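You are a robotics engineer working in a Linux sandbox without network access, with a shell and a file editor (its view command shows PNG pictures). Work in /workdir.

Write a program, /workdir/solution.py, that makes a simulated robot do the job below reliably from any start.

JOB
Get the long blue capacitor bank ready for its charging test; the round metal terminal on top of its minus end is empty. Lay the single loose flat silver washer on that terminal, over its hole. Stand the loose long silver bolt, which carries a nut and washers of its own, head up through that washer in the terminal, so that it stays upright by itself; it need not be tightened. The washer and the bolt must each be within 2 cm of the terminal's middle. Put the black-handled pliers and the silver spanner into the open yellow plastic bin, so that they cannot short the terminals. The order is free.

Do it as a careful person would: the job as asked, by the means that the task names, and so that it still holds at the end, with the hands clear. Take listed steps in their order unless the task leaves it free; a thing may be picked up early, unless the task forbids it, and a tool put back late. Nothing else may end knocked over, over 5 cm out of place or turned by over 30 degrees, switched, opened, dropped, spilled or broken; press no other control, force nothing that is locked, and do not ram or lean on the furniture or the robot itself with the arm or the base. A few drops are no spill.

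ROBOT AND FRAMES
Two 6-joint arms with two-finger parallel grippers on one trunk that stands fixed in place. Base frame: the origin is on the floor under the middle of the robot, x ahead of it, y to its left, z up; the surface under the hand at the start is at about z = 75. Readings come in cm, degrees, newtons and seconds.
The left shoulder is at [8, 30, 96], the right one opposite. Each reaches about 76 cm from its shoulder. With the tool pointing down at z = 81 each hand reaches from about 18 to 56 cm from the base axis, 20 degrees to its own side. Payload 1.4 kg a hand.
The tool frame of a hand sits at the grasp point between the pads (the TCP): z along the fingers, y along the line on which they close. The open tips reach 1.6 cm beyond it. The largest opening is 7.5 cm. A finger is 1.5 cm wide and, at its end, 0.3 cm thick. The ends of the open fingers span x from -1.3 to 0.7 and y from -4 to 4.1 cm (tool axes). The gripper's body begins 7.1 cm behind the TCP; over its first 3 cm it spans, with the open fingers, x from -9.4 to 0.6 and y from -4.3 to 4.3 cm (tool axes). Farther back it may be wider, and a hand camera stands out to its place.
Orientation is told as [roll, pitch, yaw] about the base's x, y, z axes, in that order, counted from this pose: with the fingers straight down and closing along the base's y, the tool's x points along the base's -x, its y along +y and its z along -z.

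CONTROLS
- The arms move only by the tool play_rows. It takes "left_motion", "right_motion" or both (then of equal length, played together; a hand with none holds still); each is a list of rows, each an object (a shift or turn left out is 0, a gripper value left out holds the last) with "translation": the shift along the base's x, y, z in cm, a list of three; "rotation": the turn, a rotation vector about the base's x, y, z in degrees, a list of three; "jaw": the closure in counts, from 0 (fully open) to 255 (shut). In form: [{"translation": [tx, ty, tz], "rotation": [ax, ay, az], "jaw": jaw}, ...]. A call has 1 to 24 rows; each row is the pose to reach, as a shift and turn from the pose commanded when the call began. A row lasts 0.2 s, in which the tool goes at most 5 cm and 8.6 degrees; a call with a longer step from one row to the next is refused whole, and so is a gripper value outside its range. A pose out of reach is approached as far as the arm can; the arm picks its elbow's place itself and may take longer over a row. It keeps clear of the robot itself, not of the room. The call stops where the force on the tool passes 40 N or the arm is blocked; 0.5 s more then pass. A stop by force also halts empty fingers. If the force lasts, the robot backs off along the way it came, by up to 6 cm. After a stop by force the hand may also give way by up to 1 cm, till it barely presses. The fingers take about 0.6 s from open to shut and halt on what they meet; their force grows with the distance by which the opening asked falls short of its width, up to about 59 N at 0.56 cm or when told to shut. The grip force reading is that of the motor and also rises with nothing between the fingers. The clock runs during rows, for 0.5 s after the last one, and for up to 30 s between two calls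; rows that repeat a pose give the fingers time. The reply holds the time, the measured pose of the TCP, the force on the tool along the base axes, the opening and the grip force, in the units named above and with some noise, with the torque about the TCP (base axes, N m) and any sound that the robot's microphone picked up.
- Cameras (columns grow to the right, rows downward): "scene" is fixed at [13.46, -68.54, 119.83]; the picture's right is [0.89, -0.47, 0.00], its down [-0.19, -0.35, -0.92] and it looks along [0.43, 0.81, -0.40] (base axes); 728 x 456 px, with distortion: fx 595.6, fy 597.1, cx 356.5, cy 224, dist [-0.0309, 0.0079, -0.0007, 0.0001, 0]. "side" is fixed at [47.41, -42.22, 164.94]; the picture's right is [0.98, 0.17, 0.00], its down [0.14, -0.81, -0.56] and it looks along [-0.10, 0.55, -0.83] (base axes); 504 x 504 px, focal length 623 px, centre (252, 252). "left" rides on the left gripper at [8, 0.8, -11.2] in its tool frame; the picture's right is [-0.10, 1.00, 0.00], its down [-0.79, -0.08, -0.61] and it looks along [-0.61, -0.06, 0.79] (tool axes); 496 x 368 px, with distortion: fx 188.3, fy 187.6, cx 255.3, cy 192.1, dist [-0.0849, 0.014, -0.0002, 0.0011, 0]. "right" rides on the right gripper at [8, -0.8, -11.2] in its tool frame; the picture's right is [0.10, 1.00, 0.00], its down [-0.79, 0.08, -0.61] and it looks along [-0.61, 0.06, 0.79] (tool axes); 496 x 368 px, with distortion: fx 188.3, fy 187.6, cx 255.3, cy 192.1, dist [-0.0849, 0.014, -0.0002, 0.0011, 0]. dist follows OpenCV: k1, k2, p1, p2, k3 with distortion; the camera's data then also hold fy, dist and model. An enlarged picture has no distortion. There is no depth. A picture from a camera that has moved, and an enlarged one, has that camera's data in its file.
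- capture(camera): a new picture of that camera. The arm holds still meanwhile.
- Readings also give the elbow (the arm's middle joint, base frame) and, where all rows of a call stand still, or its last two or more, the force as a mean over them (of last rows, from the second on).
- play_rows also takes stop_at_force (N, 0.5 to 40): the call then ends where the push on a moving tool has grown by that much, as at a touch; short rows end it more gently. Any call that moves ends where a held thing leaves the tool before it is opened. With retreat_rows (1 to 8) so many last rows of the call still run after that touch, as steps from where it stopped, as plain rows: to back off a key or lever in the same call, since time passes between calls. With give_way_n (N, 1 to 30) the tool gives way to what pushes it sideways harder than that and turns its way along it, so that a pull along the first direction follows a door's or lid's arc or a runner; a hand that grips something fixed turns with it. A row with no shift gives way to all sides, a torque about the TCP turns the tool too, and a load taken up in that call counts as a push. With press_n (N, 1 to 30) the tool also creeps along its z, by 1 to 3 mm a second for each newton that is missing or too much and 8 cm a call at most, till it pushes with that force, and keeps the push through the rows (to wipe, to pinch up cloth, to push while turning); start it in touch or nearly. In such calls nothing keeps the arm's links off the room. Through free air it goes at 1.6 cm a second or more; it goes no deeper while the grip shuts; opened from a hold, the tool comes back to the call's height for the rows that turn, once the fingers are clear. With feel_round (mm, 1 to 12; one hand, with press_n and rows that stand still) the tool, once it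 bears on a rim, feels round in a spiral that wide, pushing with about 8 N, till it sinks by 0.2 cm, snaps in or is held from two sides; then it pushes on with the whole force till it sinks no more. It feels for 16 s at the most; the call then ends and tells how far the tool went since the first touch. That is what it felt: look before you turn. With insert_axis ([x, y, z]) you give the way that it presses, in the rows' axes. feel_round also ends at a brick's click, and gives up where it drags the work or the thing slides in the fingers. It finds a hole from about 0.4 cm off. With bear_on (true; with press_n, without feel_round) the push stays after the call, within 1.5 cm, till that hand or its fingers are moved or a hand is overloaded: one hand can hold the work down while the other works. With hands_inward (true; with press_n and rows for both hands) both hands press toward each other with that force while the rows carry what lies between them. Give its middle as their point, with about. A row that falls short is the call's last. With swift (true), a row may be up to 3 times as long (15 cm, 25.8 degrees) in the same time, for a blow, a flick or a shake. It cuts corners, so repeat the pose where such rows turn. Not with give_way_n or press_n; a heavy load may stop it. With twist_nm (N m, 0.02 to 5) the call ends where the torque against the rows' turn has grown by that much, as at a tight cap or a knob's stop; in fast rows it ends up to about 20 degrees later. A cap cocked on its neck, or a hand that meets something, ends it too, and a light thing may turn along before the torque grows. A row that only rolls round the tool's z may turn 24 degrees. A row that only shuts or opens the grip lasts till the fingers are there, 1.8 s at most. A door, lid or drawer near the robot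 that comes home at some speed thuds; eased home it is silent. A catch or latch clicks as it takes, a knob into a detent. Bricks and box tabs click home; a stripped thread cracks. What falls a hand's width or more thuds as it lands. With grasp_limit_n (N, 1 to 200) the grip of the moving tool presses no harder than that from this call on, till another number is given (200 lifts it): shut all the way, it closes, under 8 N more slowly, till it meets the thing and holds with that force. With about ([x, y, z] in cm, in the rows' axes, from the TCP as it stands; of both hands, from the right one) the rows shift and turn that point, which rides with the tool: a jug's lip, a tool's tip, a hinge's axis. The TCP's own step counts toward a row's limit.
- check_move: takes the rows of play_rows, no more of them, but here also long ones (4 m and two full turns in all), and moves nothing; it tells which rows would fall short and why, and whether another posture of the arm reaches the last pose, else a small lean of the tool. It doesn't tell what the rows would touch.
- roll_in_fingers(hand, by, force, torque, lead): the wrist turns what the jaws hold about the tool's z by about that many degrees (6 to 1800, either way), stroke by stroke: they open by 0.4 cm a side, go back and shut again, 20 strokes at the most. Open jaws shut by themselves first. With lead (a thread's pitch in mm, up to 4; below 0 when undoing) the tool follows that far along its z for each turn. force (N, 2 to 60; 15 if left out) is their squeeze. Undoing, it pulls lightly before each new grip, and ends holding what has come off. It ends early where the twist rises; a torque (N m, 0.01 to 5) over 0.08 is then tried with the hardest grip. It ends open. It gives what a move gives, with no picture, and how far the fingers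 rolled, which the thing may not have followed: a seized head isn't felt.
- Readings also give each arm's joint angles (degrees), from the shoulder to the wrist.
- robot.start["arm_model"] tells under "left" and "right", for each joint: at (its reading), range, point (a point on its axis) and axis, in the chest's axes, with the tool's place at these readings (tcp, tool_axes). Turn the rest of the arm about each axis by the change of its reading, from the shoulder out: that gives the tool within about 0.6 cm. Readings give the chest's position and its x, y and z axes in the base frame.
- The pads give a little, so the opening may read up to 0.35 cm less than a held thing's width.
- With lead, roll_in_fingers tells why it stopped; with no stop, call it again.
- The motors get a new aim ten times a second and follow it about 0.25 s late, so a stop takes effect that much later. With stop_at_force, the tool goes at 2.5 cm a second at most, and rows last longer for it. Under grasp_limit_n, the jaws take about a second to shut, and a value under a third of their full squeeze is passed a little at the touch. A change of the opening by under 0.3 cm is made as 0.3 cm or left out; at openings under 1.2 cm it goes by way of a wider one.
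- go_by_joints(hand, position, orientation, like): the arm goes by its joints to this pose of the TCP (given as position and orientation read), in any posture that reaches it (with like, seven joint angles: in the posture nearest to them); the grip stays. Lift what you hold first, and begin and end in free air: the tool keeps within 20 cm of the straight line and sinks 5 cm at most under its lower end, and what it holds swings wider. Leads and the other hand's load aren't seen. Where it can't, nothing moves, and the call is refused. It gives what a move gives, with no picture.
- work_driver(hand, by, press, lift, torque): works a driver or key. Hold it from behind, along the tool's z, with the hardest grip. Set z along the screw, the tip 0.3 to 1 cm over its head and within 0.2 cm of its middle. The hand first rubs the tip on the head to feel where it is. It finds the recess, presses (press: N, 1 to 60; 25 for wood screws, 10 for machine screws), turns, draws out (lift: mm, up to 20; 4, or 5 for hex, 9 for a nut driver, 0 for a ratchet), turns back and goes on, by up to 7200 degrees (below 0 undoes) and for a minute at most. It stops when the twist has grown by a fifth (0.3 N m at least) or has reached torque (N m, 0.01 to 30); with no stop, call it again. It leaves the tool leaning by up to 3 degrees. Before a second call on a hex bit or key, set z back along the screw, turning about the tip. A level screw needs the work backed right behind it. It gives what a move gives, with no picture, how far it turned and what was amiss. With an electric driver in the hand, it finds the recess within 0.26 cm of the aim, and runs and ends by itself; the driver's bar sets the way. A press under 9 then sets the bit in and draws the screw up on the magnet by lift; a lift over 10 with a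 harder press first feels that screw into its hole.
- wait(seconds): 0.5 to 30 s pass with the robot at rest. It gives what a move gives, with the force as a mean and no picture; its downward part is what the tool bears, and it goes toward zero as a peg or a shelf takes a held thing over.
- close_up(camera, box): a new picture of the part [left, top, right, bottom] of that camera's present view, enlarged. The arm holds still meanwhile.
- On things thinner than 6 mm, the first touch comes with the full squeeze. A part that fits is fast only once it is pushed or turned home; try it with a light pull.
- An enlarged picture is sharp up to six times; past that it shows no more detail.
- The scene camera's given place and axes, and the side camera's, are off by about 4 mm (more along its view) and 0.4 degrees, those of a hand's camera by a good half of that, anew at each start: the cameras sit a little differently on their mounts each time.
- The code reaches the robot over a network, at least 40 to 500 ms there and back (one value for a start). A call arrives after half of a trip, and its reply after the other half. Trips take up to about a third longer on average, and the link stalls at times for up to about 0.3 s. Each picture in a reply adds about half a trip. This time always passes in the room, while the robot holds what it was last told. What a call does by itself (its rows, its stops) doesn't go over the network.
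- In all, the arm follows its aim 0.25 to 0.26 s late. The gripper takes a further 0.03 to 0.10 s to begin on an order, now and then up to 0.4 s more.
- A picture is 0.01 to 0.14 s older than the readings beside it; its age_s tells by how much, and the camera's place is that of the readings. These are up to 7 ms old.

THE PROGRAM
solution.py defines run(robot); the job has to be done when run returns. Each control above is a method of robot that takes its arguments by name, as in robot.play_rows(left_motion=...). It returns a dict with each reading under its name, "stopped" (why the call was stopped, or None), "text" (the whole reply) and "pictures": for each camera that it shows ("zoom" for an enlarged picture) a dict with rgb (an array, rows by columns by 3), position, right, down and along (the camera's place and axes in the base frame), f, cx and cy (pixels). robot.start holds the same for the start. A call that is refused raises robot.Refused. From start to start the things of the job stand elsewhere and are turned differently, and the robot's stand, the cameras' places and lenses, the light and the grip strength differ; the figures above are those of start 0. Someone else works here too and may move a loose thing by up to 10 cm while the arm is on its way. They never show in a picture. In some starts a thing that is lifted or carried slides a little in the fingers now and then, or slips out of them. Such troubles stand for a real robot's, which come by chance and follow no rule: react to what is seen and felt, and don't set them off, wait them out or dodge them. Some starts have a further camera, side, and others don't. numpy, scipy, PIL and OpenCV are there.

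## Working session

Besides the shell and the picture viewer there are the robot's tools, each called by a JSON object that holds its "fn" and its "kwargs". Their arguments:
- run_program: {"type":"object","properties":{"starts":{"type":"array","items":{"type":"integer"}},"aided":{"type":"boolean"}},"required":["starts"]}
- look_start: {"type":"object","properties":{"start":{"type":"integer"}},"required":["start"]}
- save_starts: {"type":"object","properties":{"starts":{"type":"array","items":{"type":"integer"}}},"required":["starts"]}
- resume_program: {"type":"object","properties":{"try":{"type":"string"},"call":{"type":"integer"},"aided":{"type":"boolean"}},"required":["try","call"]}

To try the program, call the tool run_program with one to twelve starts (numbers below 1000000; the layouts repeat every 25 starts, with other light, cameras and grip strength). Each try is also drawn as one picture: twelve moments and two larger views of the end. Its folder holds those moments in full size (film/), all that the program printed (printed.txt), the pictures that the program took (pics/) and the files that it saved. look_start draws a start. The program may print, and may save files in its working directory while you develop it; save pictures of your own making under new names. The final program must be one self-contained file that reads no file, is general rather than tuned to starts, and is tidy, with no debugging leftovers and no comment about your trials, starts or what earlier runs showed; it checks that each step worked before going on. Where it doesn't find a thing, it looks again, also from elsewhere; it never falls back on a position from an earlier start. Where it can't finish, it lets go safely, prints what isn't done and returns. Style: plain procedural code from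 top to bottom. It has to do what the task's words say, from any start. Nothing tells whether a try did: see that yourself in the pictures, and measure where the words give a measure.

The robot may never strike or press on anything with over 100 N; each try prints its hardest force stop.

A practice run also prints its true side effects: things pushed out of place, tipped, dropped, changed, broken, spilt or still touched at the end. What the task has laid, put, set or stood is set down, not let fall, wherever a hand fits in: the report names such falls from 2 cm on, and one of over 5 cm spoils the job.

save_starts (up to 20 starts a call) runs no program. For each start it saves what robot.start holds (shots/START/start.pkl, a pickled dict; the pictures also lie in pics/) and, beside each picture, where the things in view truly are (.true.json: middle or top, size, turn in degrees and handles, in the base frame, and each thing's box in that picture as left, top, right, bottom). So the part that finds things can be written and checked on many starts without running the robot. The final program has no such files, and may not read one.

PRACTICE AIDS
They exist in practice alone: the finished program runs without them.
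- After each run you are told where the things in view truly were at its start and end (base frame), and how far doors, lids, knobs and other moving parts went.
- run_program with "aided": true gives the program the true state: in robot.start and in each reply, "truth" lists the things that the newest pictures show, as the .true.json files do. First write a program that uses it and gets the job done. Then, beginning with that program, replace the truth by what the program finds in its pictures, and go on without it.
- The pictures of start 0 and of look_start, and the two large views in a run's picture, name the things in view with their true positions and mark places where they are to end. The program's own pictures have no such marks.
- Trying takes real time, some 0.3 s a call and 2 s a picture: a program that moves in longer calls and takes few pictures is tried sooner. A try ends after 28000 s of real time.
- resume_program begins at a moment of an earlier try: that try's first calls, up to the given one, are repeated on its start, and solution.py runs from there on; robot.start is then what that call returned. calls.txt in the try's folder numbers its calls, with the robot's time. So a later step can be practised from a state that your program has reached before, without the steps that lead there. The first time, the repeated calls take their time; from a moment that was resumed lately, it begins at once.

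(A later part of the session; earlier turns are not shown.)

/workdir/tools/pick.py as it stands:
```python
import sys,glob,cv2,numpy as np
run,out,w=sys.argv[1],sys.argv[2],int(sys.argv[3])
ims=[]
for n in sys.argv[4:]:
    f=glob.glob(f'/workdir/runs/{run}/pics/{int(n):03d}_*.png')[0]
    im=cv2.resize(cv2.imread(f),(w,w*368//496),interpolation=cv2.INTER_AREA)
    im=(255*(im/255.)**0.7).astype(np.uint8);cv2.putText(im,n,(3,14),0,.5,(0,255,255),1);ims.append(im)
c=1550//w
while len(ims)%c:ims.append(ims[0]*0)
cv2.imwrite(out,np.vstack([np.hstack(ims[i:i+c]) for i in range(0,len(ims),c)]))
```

View /workdir/runs/085_start303/film.png

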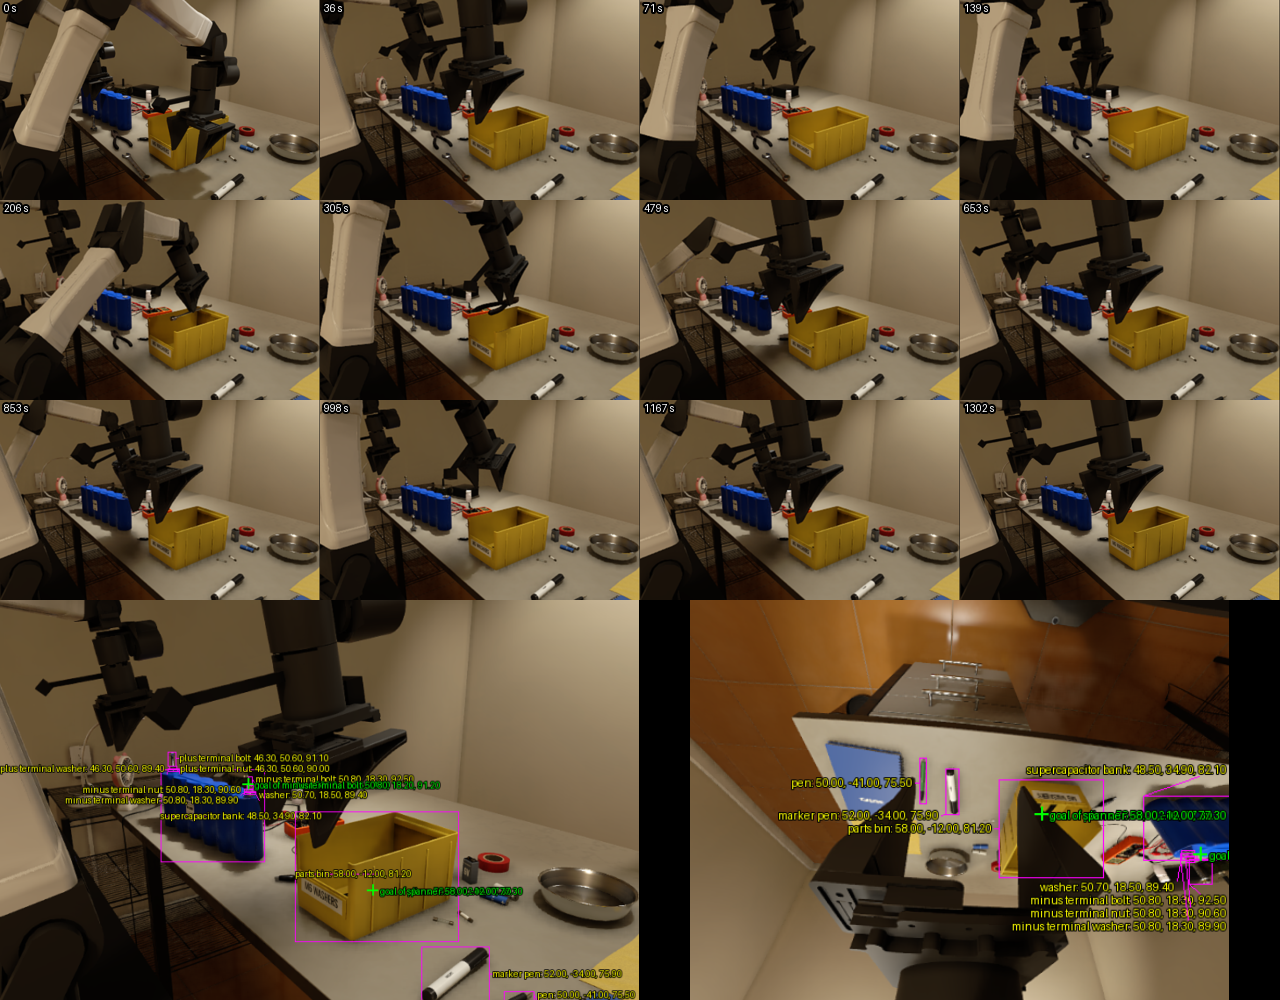

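```bash
cd /workdir && md5sum solution.py final_v6.py && ls runs/085_start303/pics/*.png | wc -l && ls runs/085_start303/pics/*.png | xargs -n1 basename | tr '\n' ' ' | cut -c1-3000; cat tools/sheet.py
```

```text
c1a90227d777327e65fb38dafa281e71  solution.py
c1a90227d777327e65fb38dafa281e71  final_v6.py
174
000_left.png 000_right.png 000_scene.png 000_side.png 008_left.png 012_left.png 015_left.png 018_zoom.png 021_left.png 025_left.png 028_left.png 031_zoom.png 034_left.png 036_zoom.png 040_left.png 043_left.png 047_left.png 053_right.png 057_right.png 060_right.png 062_zoom.png 066_right.png 069_right.png 073_right.png 075_zoom.png 079_right.png 081_zoom.png 084_right.png 088_right.png 091_right.png 098_zoom.png 105_zoom.png 110_zoom.png 114_zoom.png 117_zoom.png 128_zoom.png 132_zoom.png 136_zoom.png 142_zoom.png 144_zoom.png 154_zoom.png 160_zoom.png 165_zoom.png 168_zoom.png 172_zoom.png 184_zoom.png 189_zoom.png 194_zoom.png 198_zoom.png 201_zoom.png 212_zoom.png 218_zoom.png 221_zoom.png 224_zoom.png 227_zoom.png 231_zoom.png 234_zoom.png 238_zoom.png 243_zoom.png 251_zoom.png 267_zoom.png 273_zoom.png 278_zoom.png 283_zoom.png 292_zoom.png 299_zoom.png 304_zoom.png 310_zoom.png 326_zoom.png 331_zoom.png 338_zoom.png 340_zoom.png 348_zoom.png 355_zoom.png 360_zoom.png 369_zoom.png 372_zoom.png 381_zoom.png 399_left.png 403_left.png 406_left.png 408_zoom.png 411_left.png 414_left.png 417_left.png 419_zoom.png 422_left.png 424_zoom.png 427_left.png 430_left.png 434_left.png 439_right.png 442_right.png 445_right.png 447_zoom.png 450_right.png 453_right.png 456_right.png 458_zoom.png 461_right.png 463_zoom.png 466_right.png 470_right.png 473_right.png 480_zoom.png 484_zoom.png 487_zoom.png 496_zoom.png 500_zoom.png 507_zoom.png 512_zoom.png 517_zoom.png 522_zoom.png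 528_zoom.png 535_zoom.png 540_zoom.png 546_zoom.png 548_zoom.png 559_zoom.png 565_zoom.png 567_zoom.png 579_zoom.png 585_zoom.png 587_zoom.png 598_zoom.png 605_zoom.png 607_zoom.png 612_zoom.png 617_zoom.png 621_zoom.png 641_left.png 644_left.png 648_left.png 650_zoom.png 653_left.png 656_left.png 659_left.png 661_zoom.png 664_left.png 666_zoom.png 669_left.png 672_left.png 675_left.png 680_right.png 683_right.png 686_right.png 688_zoom.png 691_right.png 694_right.png 698_right.png 700_zoom.png 704_right.png 706_zoom.png 709_right.png 712_right.png 715_right.png 722_zoom.png 726_zoom.png 730_zoom.png 733_zoom.png 742_zoom.png 747_zoom.png 758_zoom.png 761_zoom.png 765_zoom.png 769_zoom.png 775_zoom.png 782_zoom.png 786_zoom.png 791_zoom.png 793_zoom.png 805_zoom.png 811_zoom.png 880_zoom.png 
import sys,glob,cv2,numpy as np
run,a,b=sys.argv[1],int(sys.argv[2]),int(sys.argv[3]);w=int(sys.argv[5]) if len(sys.argv)>5 else 310
ims=[]
for f in sorted(glob.glob(f'/workdir/runs/{run}/pics/*.png')):
    n=int(f.split('/')[-1].split('_')[0])
    if a<=n<=b:
        im=cv2.resize(cv2.imread(f),(w,w*368//496),interpolation=cv2.INTER_AREA);cv2.putText(im,str(n),(3,14),0,.5,(0,255,255),1);ims.append(im)
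c=1550//w
while len(ims)%c:ims.append(ims[0]*0)
cv2.imwrite(sys.argv[4],np.vstack([np.hstack(ims[i:i+c]) for i in range(0,len(ims),c)]))
```

```bash
cd /workdir && md5sum solution.py final_v6.py && python tools/pick.py 085_start303 pics/r303.png 300 331 340 348 360 372 381 487 512 522 548 559 565 567 579 585 587 598 605 607 880 ; for r in 085_start305 085_start312 086_start321; do echo == $r; ls runs/$r/pics/*.png | xargs -n1 basename | tr '\n' ' ' | cut -c1-1500; echo; done; for r in runs/085_* runs/086_*; do echo $r $(grep -c -i -E "left the tool|thud|stopped|out of reach" $r/calls.txt); done; head -c 600 runs/086_start321/calls.txt
```

```text
c1a90227d777327e65fb38dafa281e71  solution.py
c1a90227d777327e65fb38dafa281e71  final_v6.py
== 085_start305
000_left.png 000_right.png 000_scene.png 000_side.png 008_left.png 012_left.png 015_left.png 018_zoom.png 021_left.png 025_left.png 028_left.png 031_zoom.png 034_left.png 036_zoom.png 040_left.png 044_left.png 047_left.png 055_right.png 059_right.png 063_right.png 065_zoom.png 069_right.png 072_right.png 076_right.png 078_zoom.png 082_right.png 084_zoom.png 088_right.png 091_right.png 095_right.png 102_zoom.png 108_zoom.png 113_zoom.png 134_left.png 138_left.png 141_left.png 143_zoom.png 146_left.png 150_left.png 153_left.png 155_zoom.png 159_left.png 161_zoom.png 165_left.png 168_left.png 172_left.png 177_right.png 180_right.png 184_right.png 186_zoom.png 189_right.png 192_right.png 196_right.png 198_zoom.png 201_right.png 203_zoom.png 206_right.png 210_right.png 213_right.png 221_zoom.png 225_zoom.png 231_zoom.png 234_zoom.png 237_zoom.png 247_zoom.png 251_zoom.png 255_zoom.png 259_zoom.png 261_zoom.png 271_zoom.png 277_zoom.png 282_zoom.png 286_zoom.png 289_zoom.png 299_zoom.png 303_zoom.png 308_zoom.png 312_zoom.png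 314_zoom.png 325_zoom.png 331_zoom.png 335_zoom.png 340_zoom.png 345_zoom.png 361_zoom.png 365_zoom.png 369_zoom.png 372_zoom.png 382_zoom.png 388_zoom.png 393_zoom.png 401_zoom.png 406_zoom.png 415_zoom.png 420_zoom.png 424_zoom.png 429_zoom.png 436_zoom.png 444_zoom.png 448_zoom.png 452_zoom.png 454_zoom.png 466_zoom.png 472_zoom.png 541_zoom.png 

== 085_start312
000_left.png 000_right.png 000_scene.png 000_side.png 008_left.png 012_left.png 015_left.png 019_zoom.png 022_left.png 026_left.png 030_left.png 032_zoom.png 037_left.png 039_zoom.png 043_left.png 046_left.png 050_left.png 056_right.png 060_right.png 063_right.png 066_zoom.png 069_right.png 073_right.png 076_right.png 079_zoom.png 082_right.png 084_zoom.png 088_right.png 092_right.png 095_right.png 102_zoom.png 108_zoom.png 113_zoom.png 117_zoom.png 137_left.png 140_left.png 143_left.png 145_zoom.png 149_left.png 152_left.png 155_left.png 157_zoom.png 161_left.png 163_zoom.png 166_left.png 169_left.png 173_left.png 178_right.png 181_right.png 185_right.png 187_zoom.png 190_right.png 193_right.png 197_right.png 199_zoom.png 202_right.png 204_zoom.png 207_right.png 211_right.png 214_right.png 223_zoom.png 227_zoom.png 233_zoom.png 236_zoom.png 240_zoom.png 250_zoom.png 254_zoom.png 258_zoom.png 263_zoom.png 265_zoom.png 276_zoom.png 282_zoom.png 287_zoom.png 290_zoom.png 293_zoom.png 303_zoom.png 308_zoom.png 313_zoom.png 318_zoom.png 320_zoom.png 331_zoom.png 337_zoom.png 341_zoom.png 346_zoom.png 355_zoom.png 371_zoom.png 375_zoom.png 380_zoom.png 382_zoom.png 387_zoom.png 393_zoom.png 396_zoom.png 405_zoom.png 409_zoom.png 417_zoom.png 423_zoom.png 427_zoom.png 432_zoom.png 440_zoom.png 451_zoom.png 456_zoom.png 460_zoom.png 462_zoom.png 474_zoom.png 480_zoom.png 550_zoom.png 

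== 086_start321
000_left.png 000_right.png 000_scene.png 000_side.png 008_left.png 012_left.png 015_left.png 018_zoom.png 021_left.png 025_left.png 028_left.png 031_zoom.png 034_left.png 036_zoom.png 040_left.png 043_left.png 047_left.png 053_right.png 057_right.png 060_right.png 062_zoom.png 066_right.png 069_right.png 073_right.png 075_zoom.png 079_right.png 081_zoom.png 084_right.png 088_right.png 091_right.png 098_zoom.png 105_zoom.png 110_zoom.png 114_zoom.png 118_zoom.png 129_zoom.png 134_zoom.png 138_zoom.png 143_zoom.png 145_zoom.png 155_zoom.png 161_zoom.png 166_zoom.png 169_zoom.png 172_zoom.png 182_zoom.png 187_zoom.png 192_zoom.png 198_zoom.png 200_zoom.png 211_zoom.png 217_zoom.png 221_zoom.png 226_zoom.png 237_zoom.png 253_zoom.png 273_left.png 276_left.png 280_left.png 282_zoom.png 285_left.png 288_left.png 291_left.png 293_zoom.png 296_left.png 298_zoom.png 301_left.png 305_left.png 308_left.png 313_right.png 316_right.png 319_right.png 321_zoom.png 324_right.png 327_right.png 331_right.png 333_zoom.png 336_right.png 338_zoom.png 341_right.png 344_right.png 347_right.png 355_zoom.png 359_zoom.png 365_zoom.png 374_zoom.png 389_zoom.png 394_zoom.png 399_zoom.png 401_zoom.png 411_zoom.png 418_zoom.png 421_zoom.png 428_zoom.png 432_zoom.png 440_zoom.png 445_zoom.png 449_zoom.png 453_zoom.png 461_zoom.png 470_zoom.png 474_zoom.png 478_zoom.png 480_zoom.png 492_zoom.png 498_zoom.png 567_zoom.png 

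runs/085_start301 0
runs/085_start303 0
runs/085_start305 0
runs/085_start307 0
runs/085_start309 0
runs/085_start312 0
runs/086_start316 0
runs/086_start318 0
runs/086_start320 0
runs/086_start321 0
runs/086_start323 0
runs/086_start324 0
1 2.8 s play_rows
2 4.2 s play_rows
3 7.1 s play_rows
4 8.5 s play_rows
5 9.7 s play_rows
6 10.8 s wait
7 10.9 s capture
8 12.4 s play_rows
9 13.5 s wait
10 13.6 s capture
11 15.3 s play_rows
12 16.4 s wait
13 16.5 s capture
14 17.7 s wait
15 17.8 s close_up
16 19.6 s play_rows
17 20.8 s wait
18 20.9 s capture
19 22.7 s play_rows
20 23.8 s wait
21 23.9 s capture
22 25.6 s play_rows
23 26.7 s wait
24 26.9 s capture
25 28.0 s wait
26 28.1 s close_up
27 29.6 s play_rows
28 30.7 s wait
29 30.8 s capture
30 32.0 s wait
31 32.1 s close_up
32 34.2 s play_rows
33 35.3 s wait
34 35.4 s capture
35 37.1 
```

View /workdir/pics/r303.png

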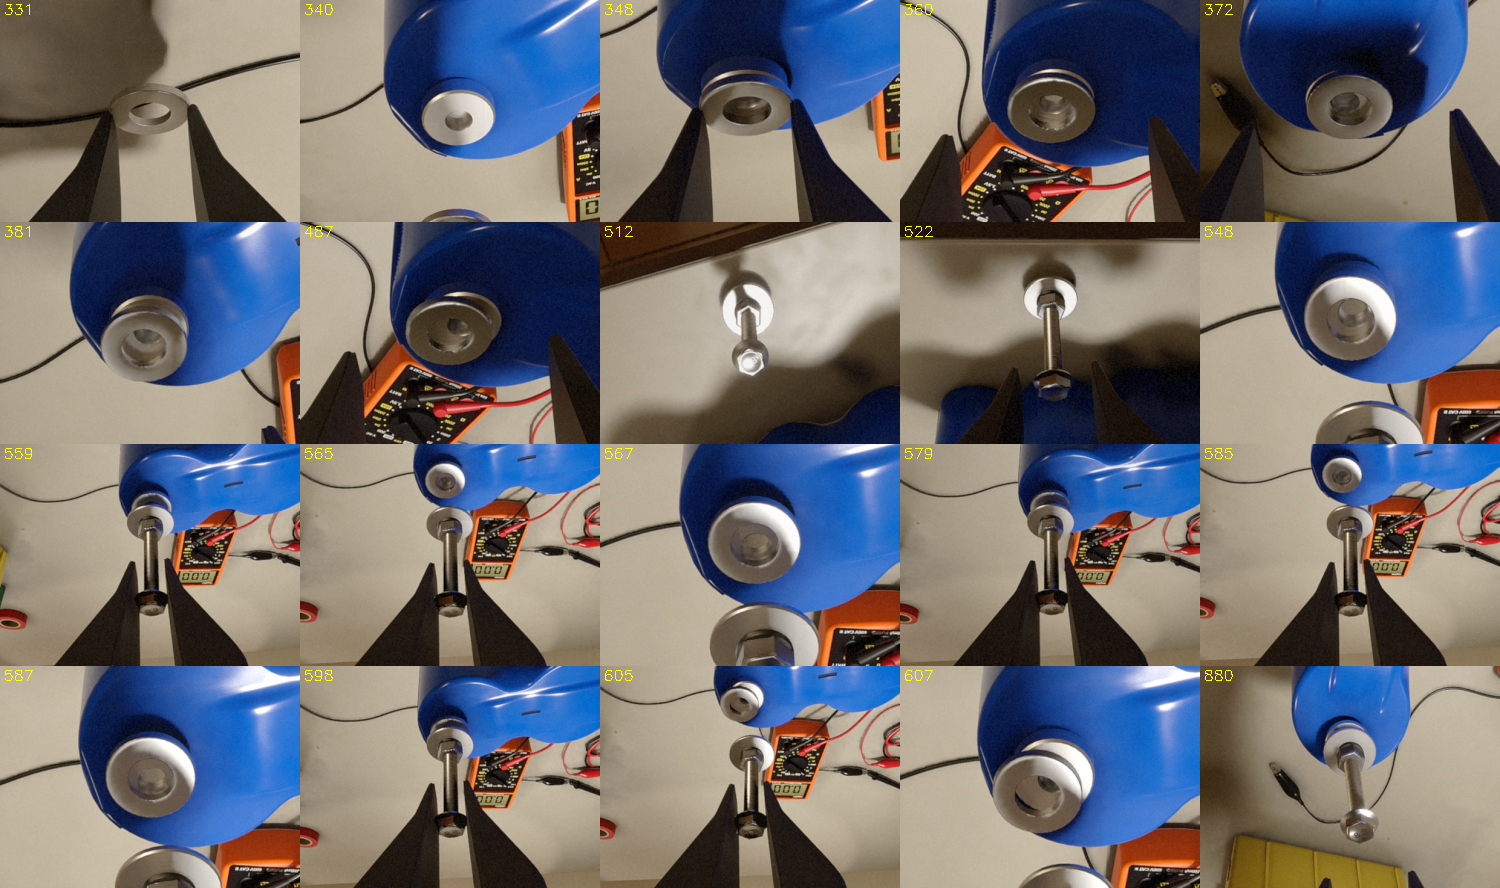

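```bash
cd /workdir && python - <<'E'
import cv2,glob,numpy as np
def tile(f,tag,w=250):
    im=cv2.resize(cv2.imread(f),(w,w*368//496),interpolation=cv2.INTER_AREA);cv2.putText(im,tag,(3,14),0,.5,(0,255,255),1);return im
ims=[]
for r,ns in(('085_start305',(102,108,113,221,225,231)),('085_start312',(108,113,117,223,227,233)),('086_start321',(226,237,253,355,359,365))):
    for n in ns: ims.append(tile(glob.glob(f'runs/{r}/pics/{n:03d}_*.png')[0],f'{r[-3:]}:{n}'))
for r in sorted(glob.glob('runs/085_*')+glob.glob('runs/086_*')):
    ims.append(tile(sorted(glob.glob(r+'/pics/*.png'))[-1],r[-3:]+' end'))
cv2.imwrite('pics/last.png',np.vstack([np.hstack(ims[i:i+6]) for i in range(0,len(ims),6)]))
E
for r in runs/085_* runs/086_*; do echo $r: $(cat $r/printed.txt); done; python -c "import solution"; md5sum solution.py
```

```text
runs/085_start301: The job is done.
runs/085_start303: Setback with the washer: the washer is not over the hole. Setback with the bolt: the washer has moved off the hole. The job is done.
runs/085_start305: Setback with the spanner: the spanner cannot be seen in the expected place. The job is done.
runs/085_start307: The job is done.
runs/085_start309: The job is done.
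runs/085_start312: Setback with the spanner: the spanner cannot be seen in the expected place. The job is done.
runs/086_start316: The job is done.
runs/086_start318: The job is done.
runs/086_start320: The job is done.
runs/086_start321: Setback with the washer: the left arm fell short of a pose. The job is done.
runs/086_start323: The job is done.
runs/086_start324: The job is done.
c1a90227d777327e65fb38dafa281e71  solution.py
```

View /workdir/pics/last.png

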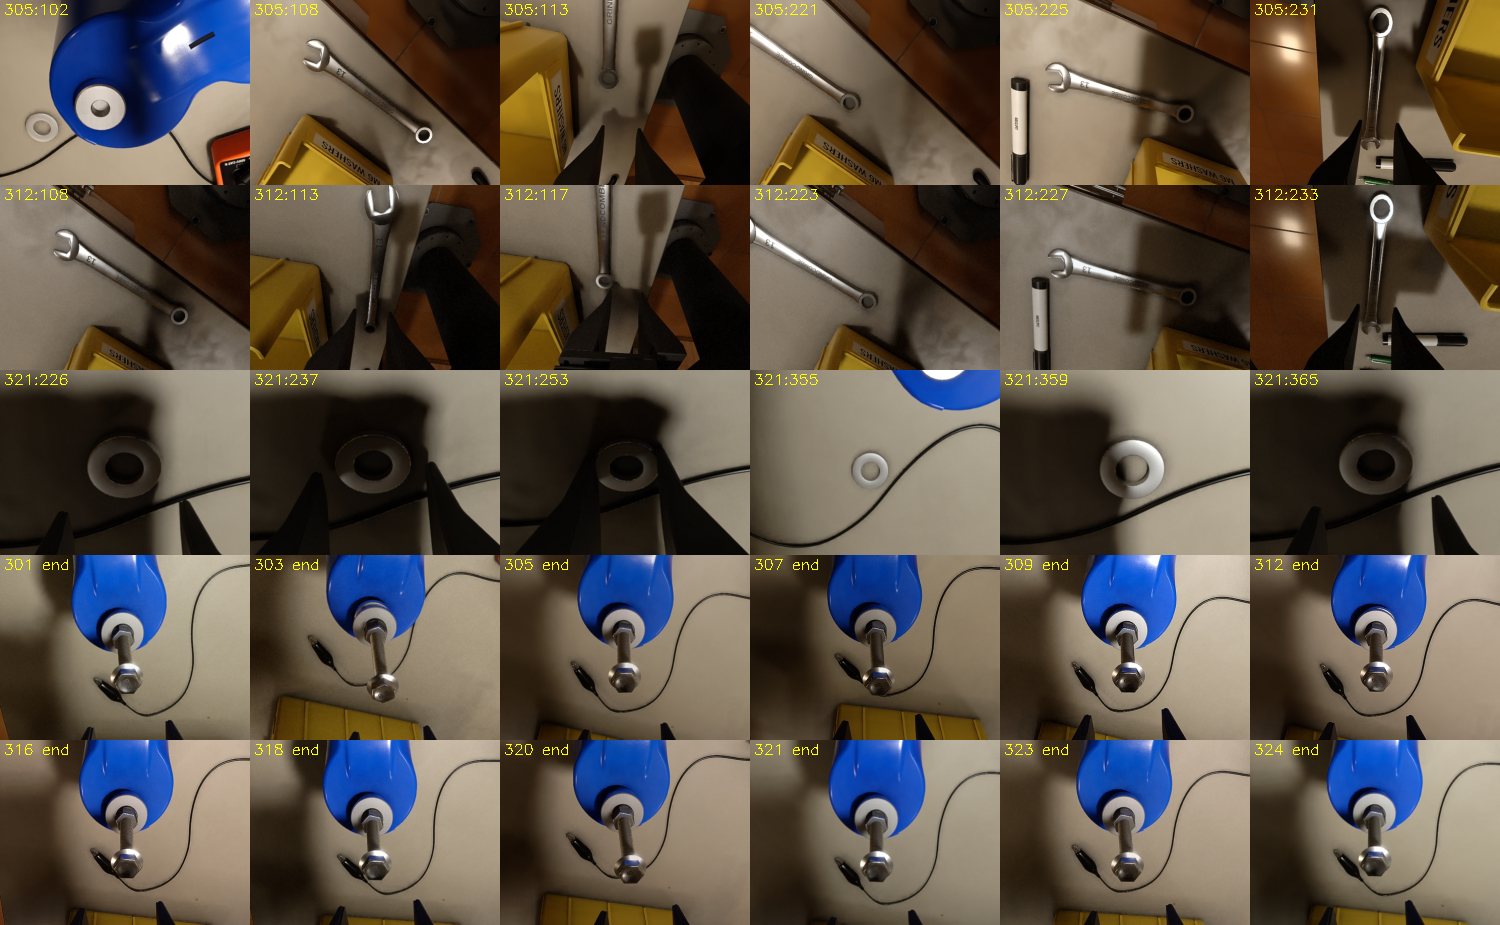

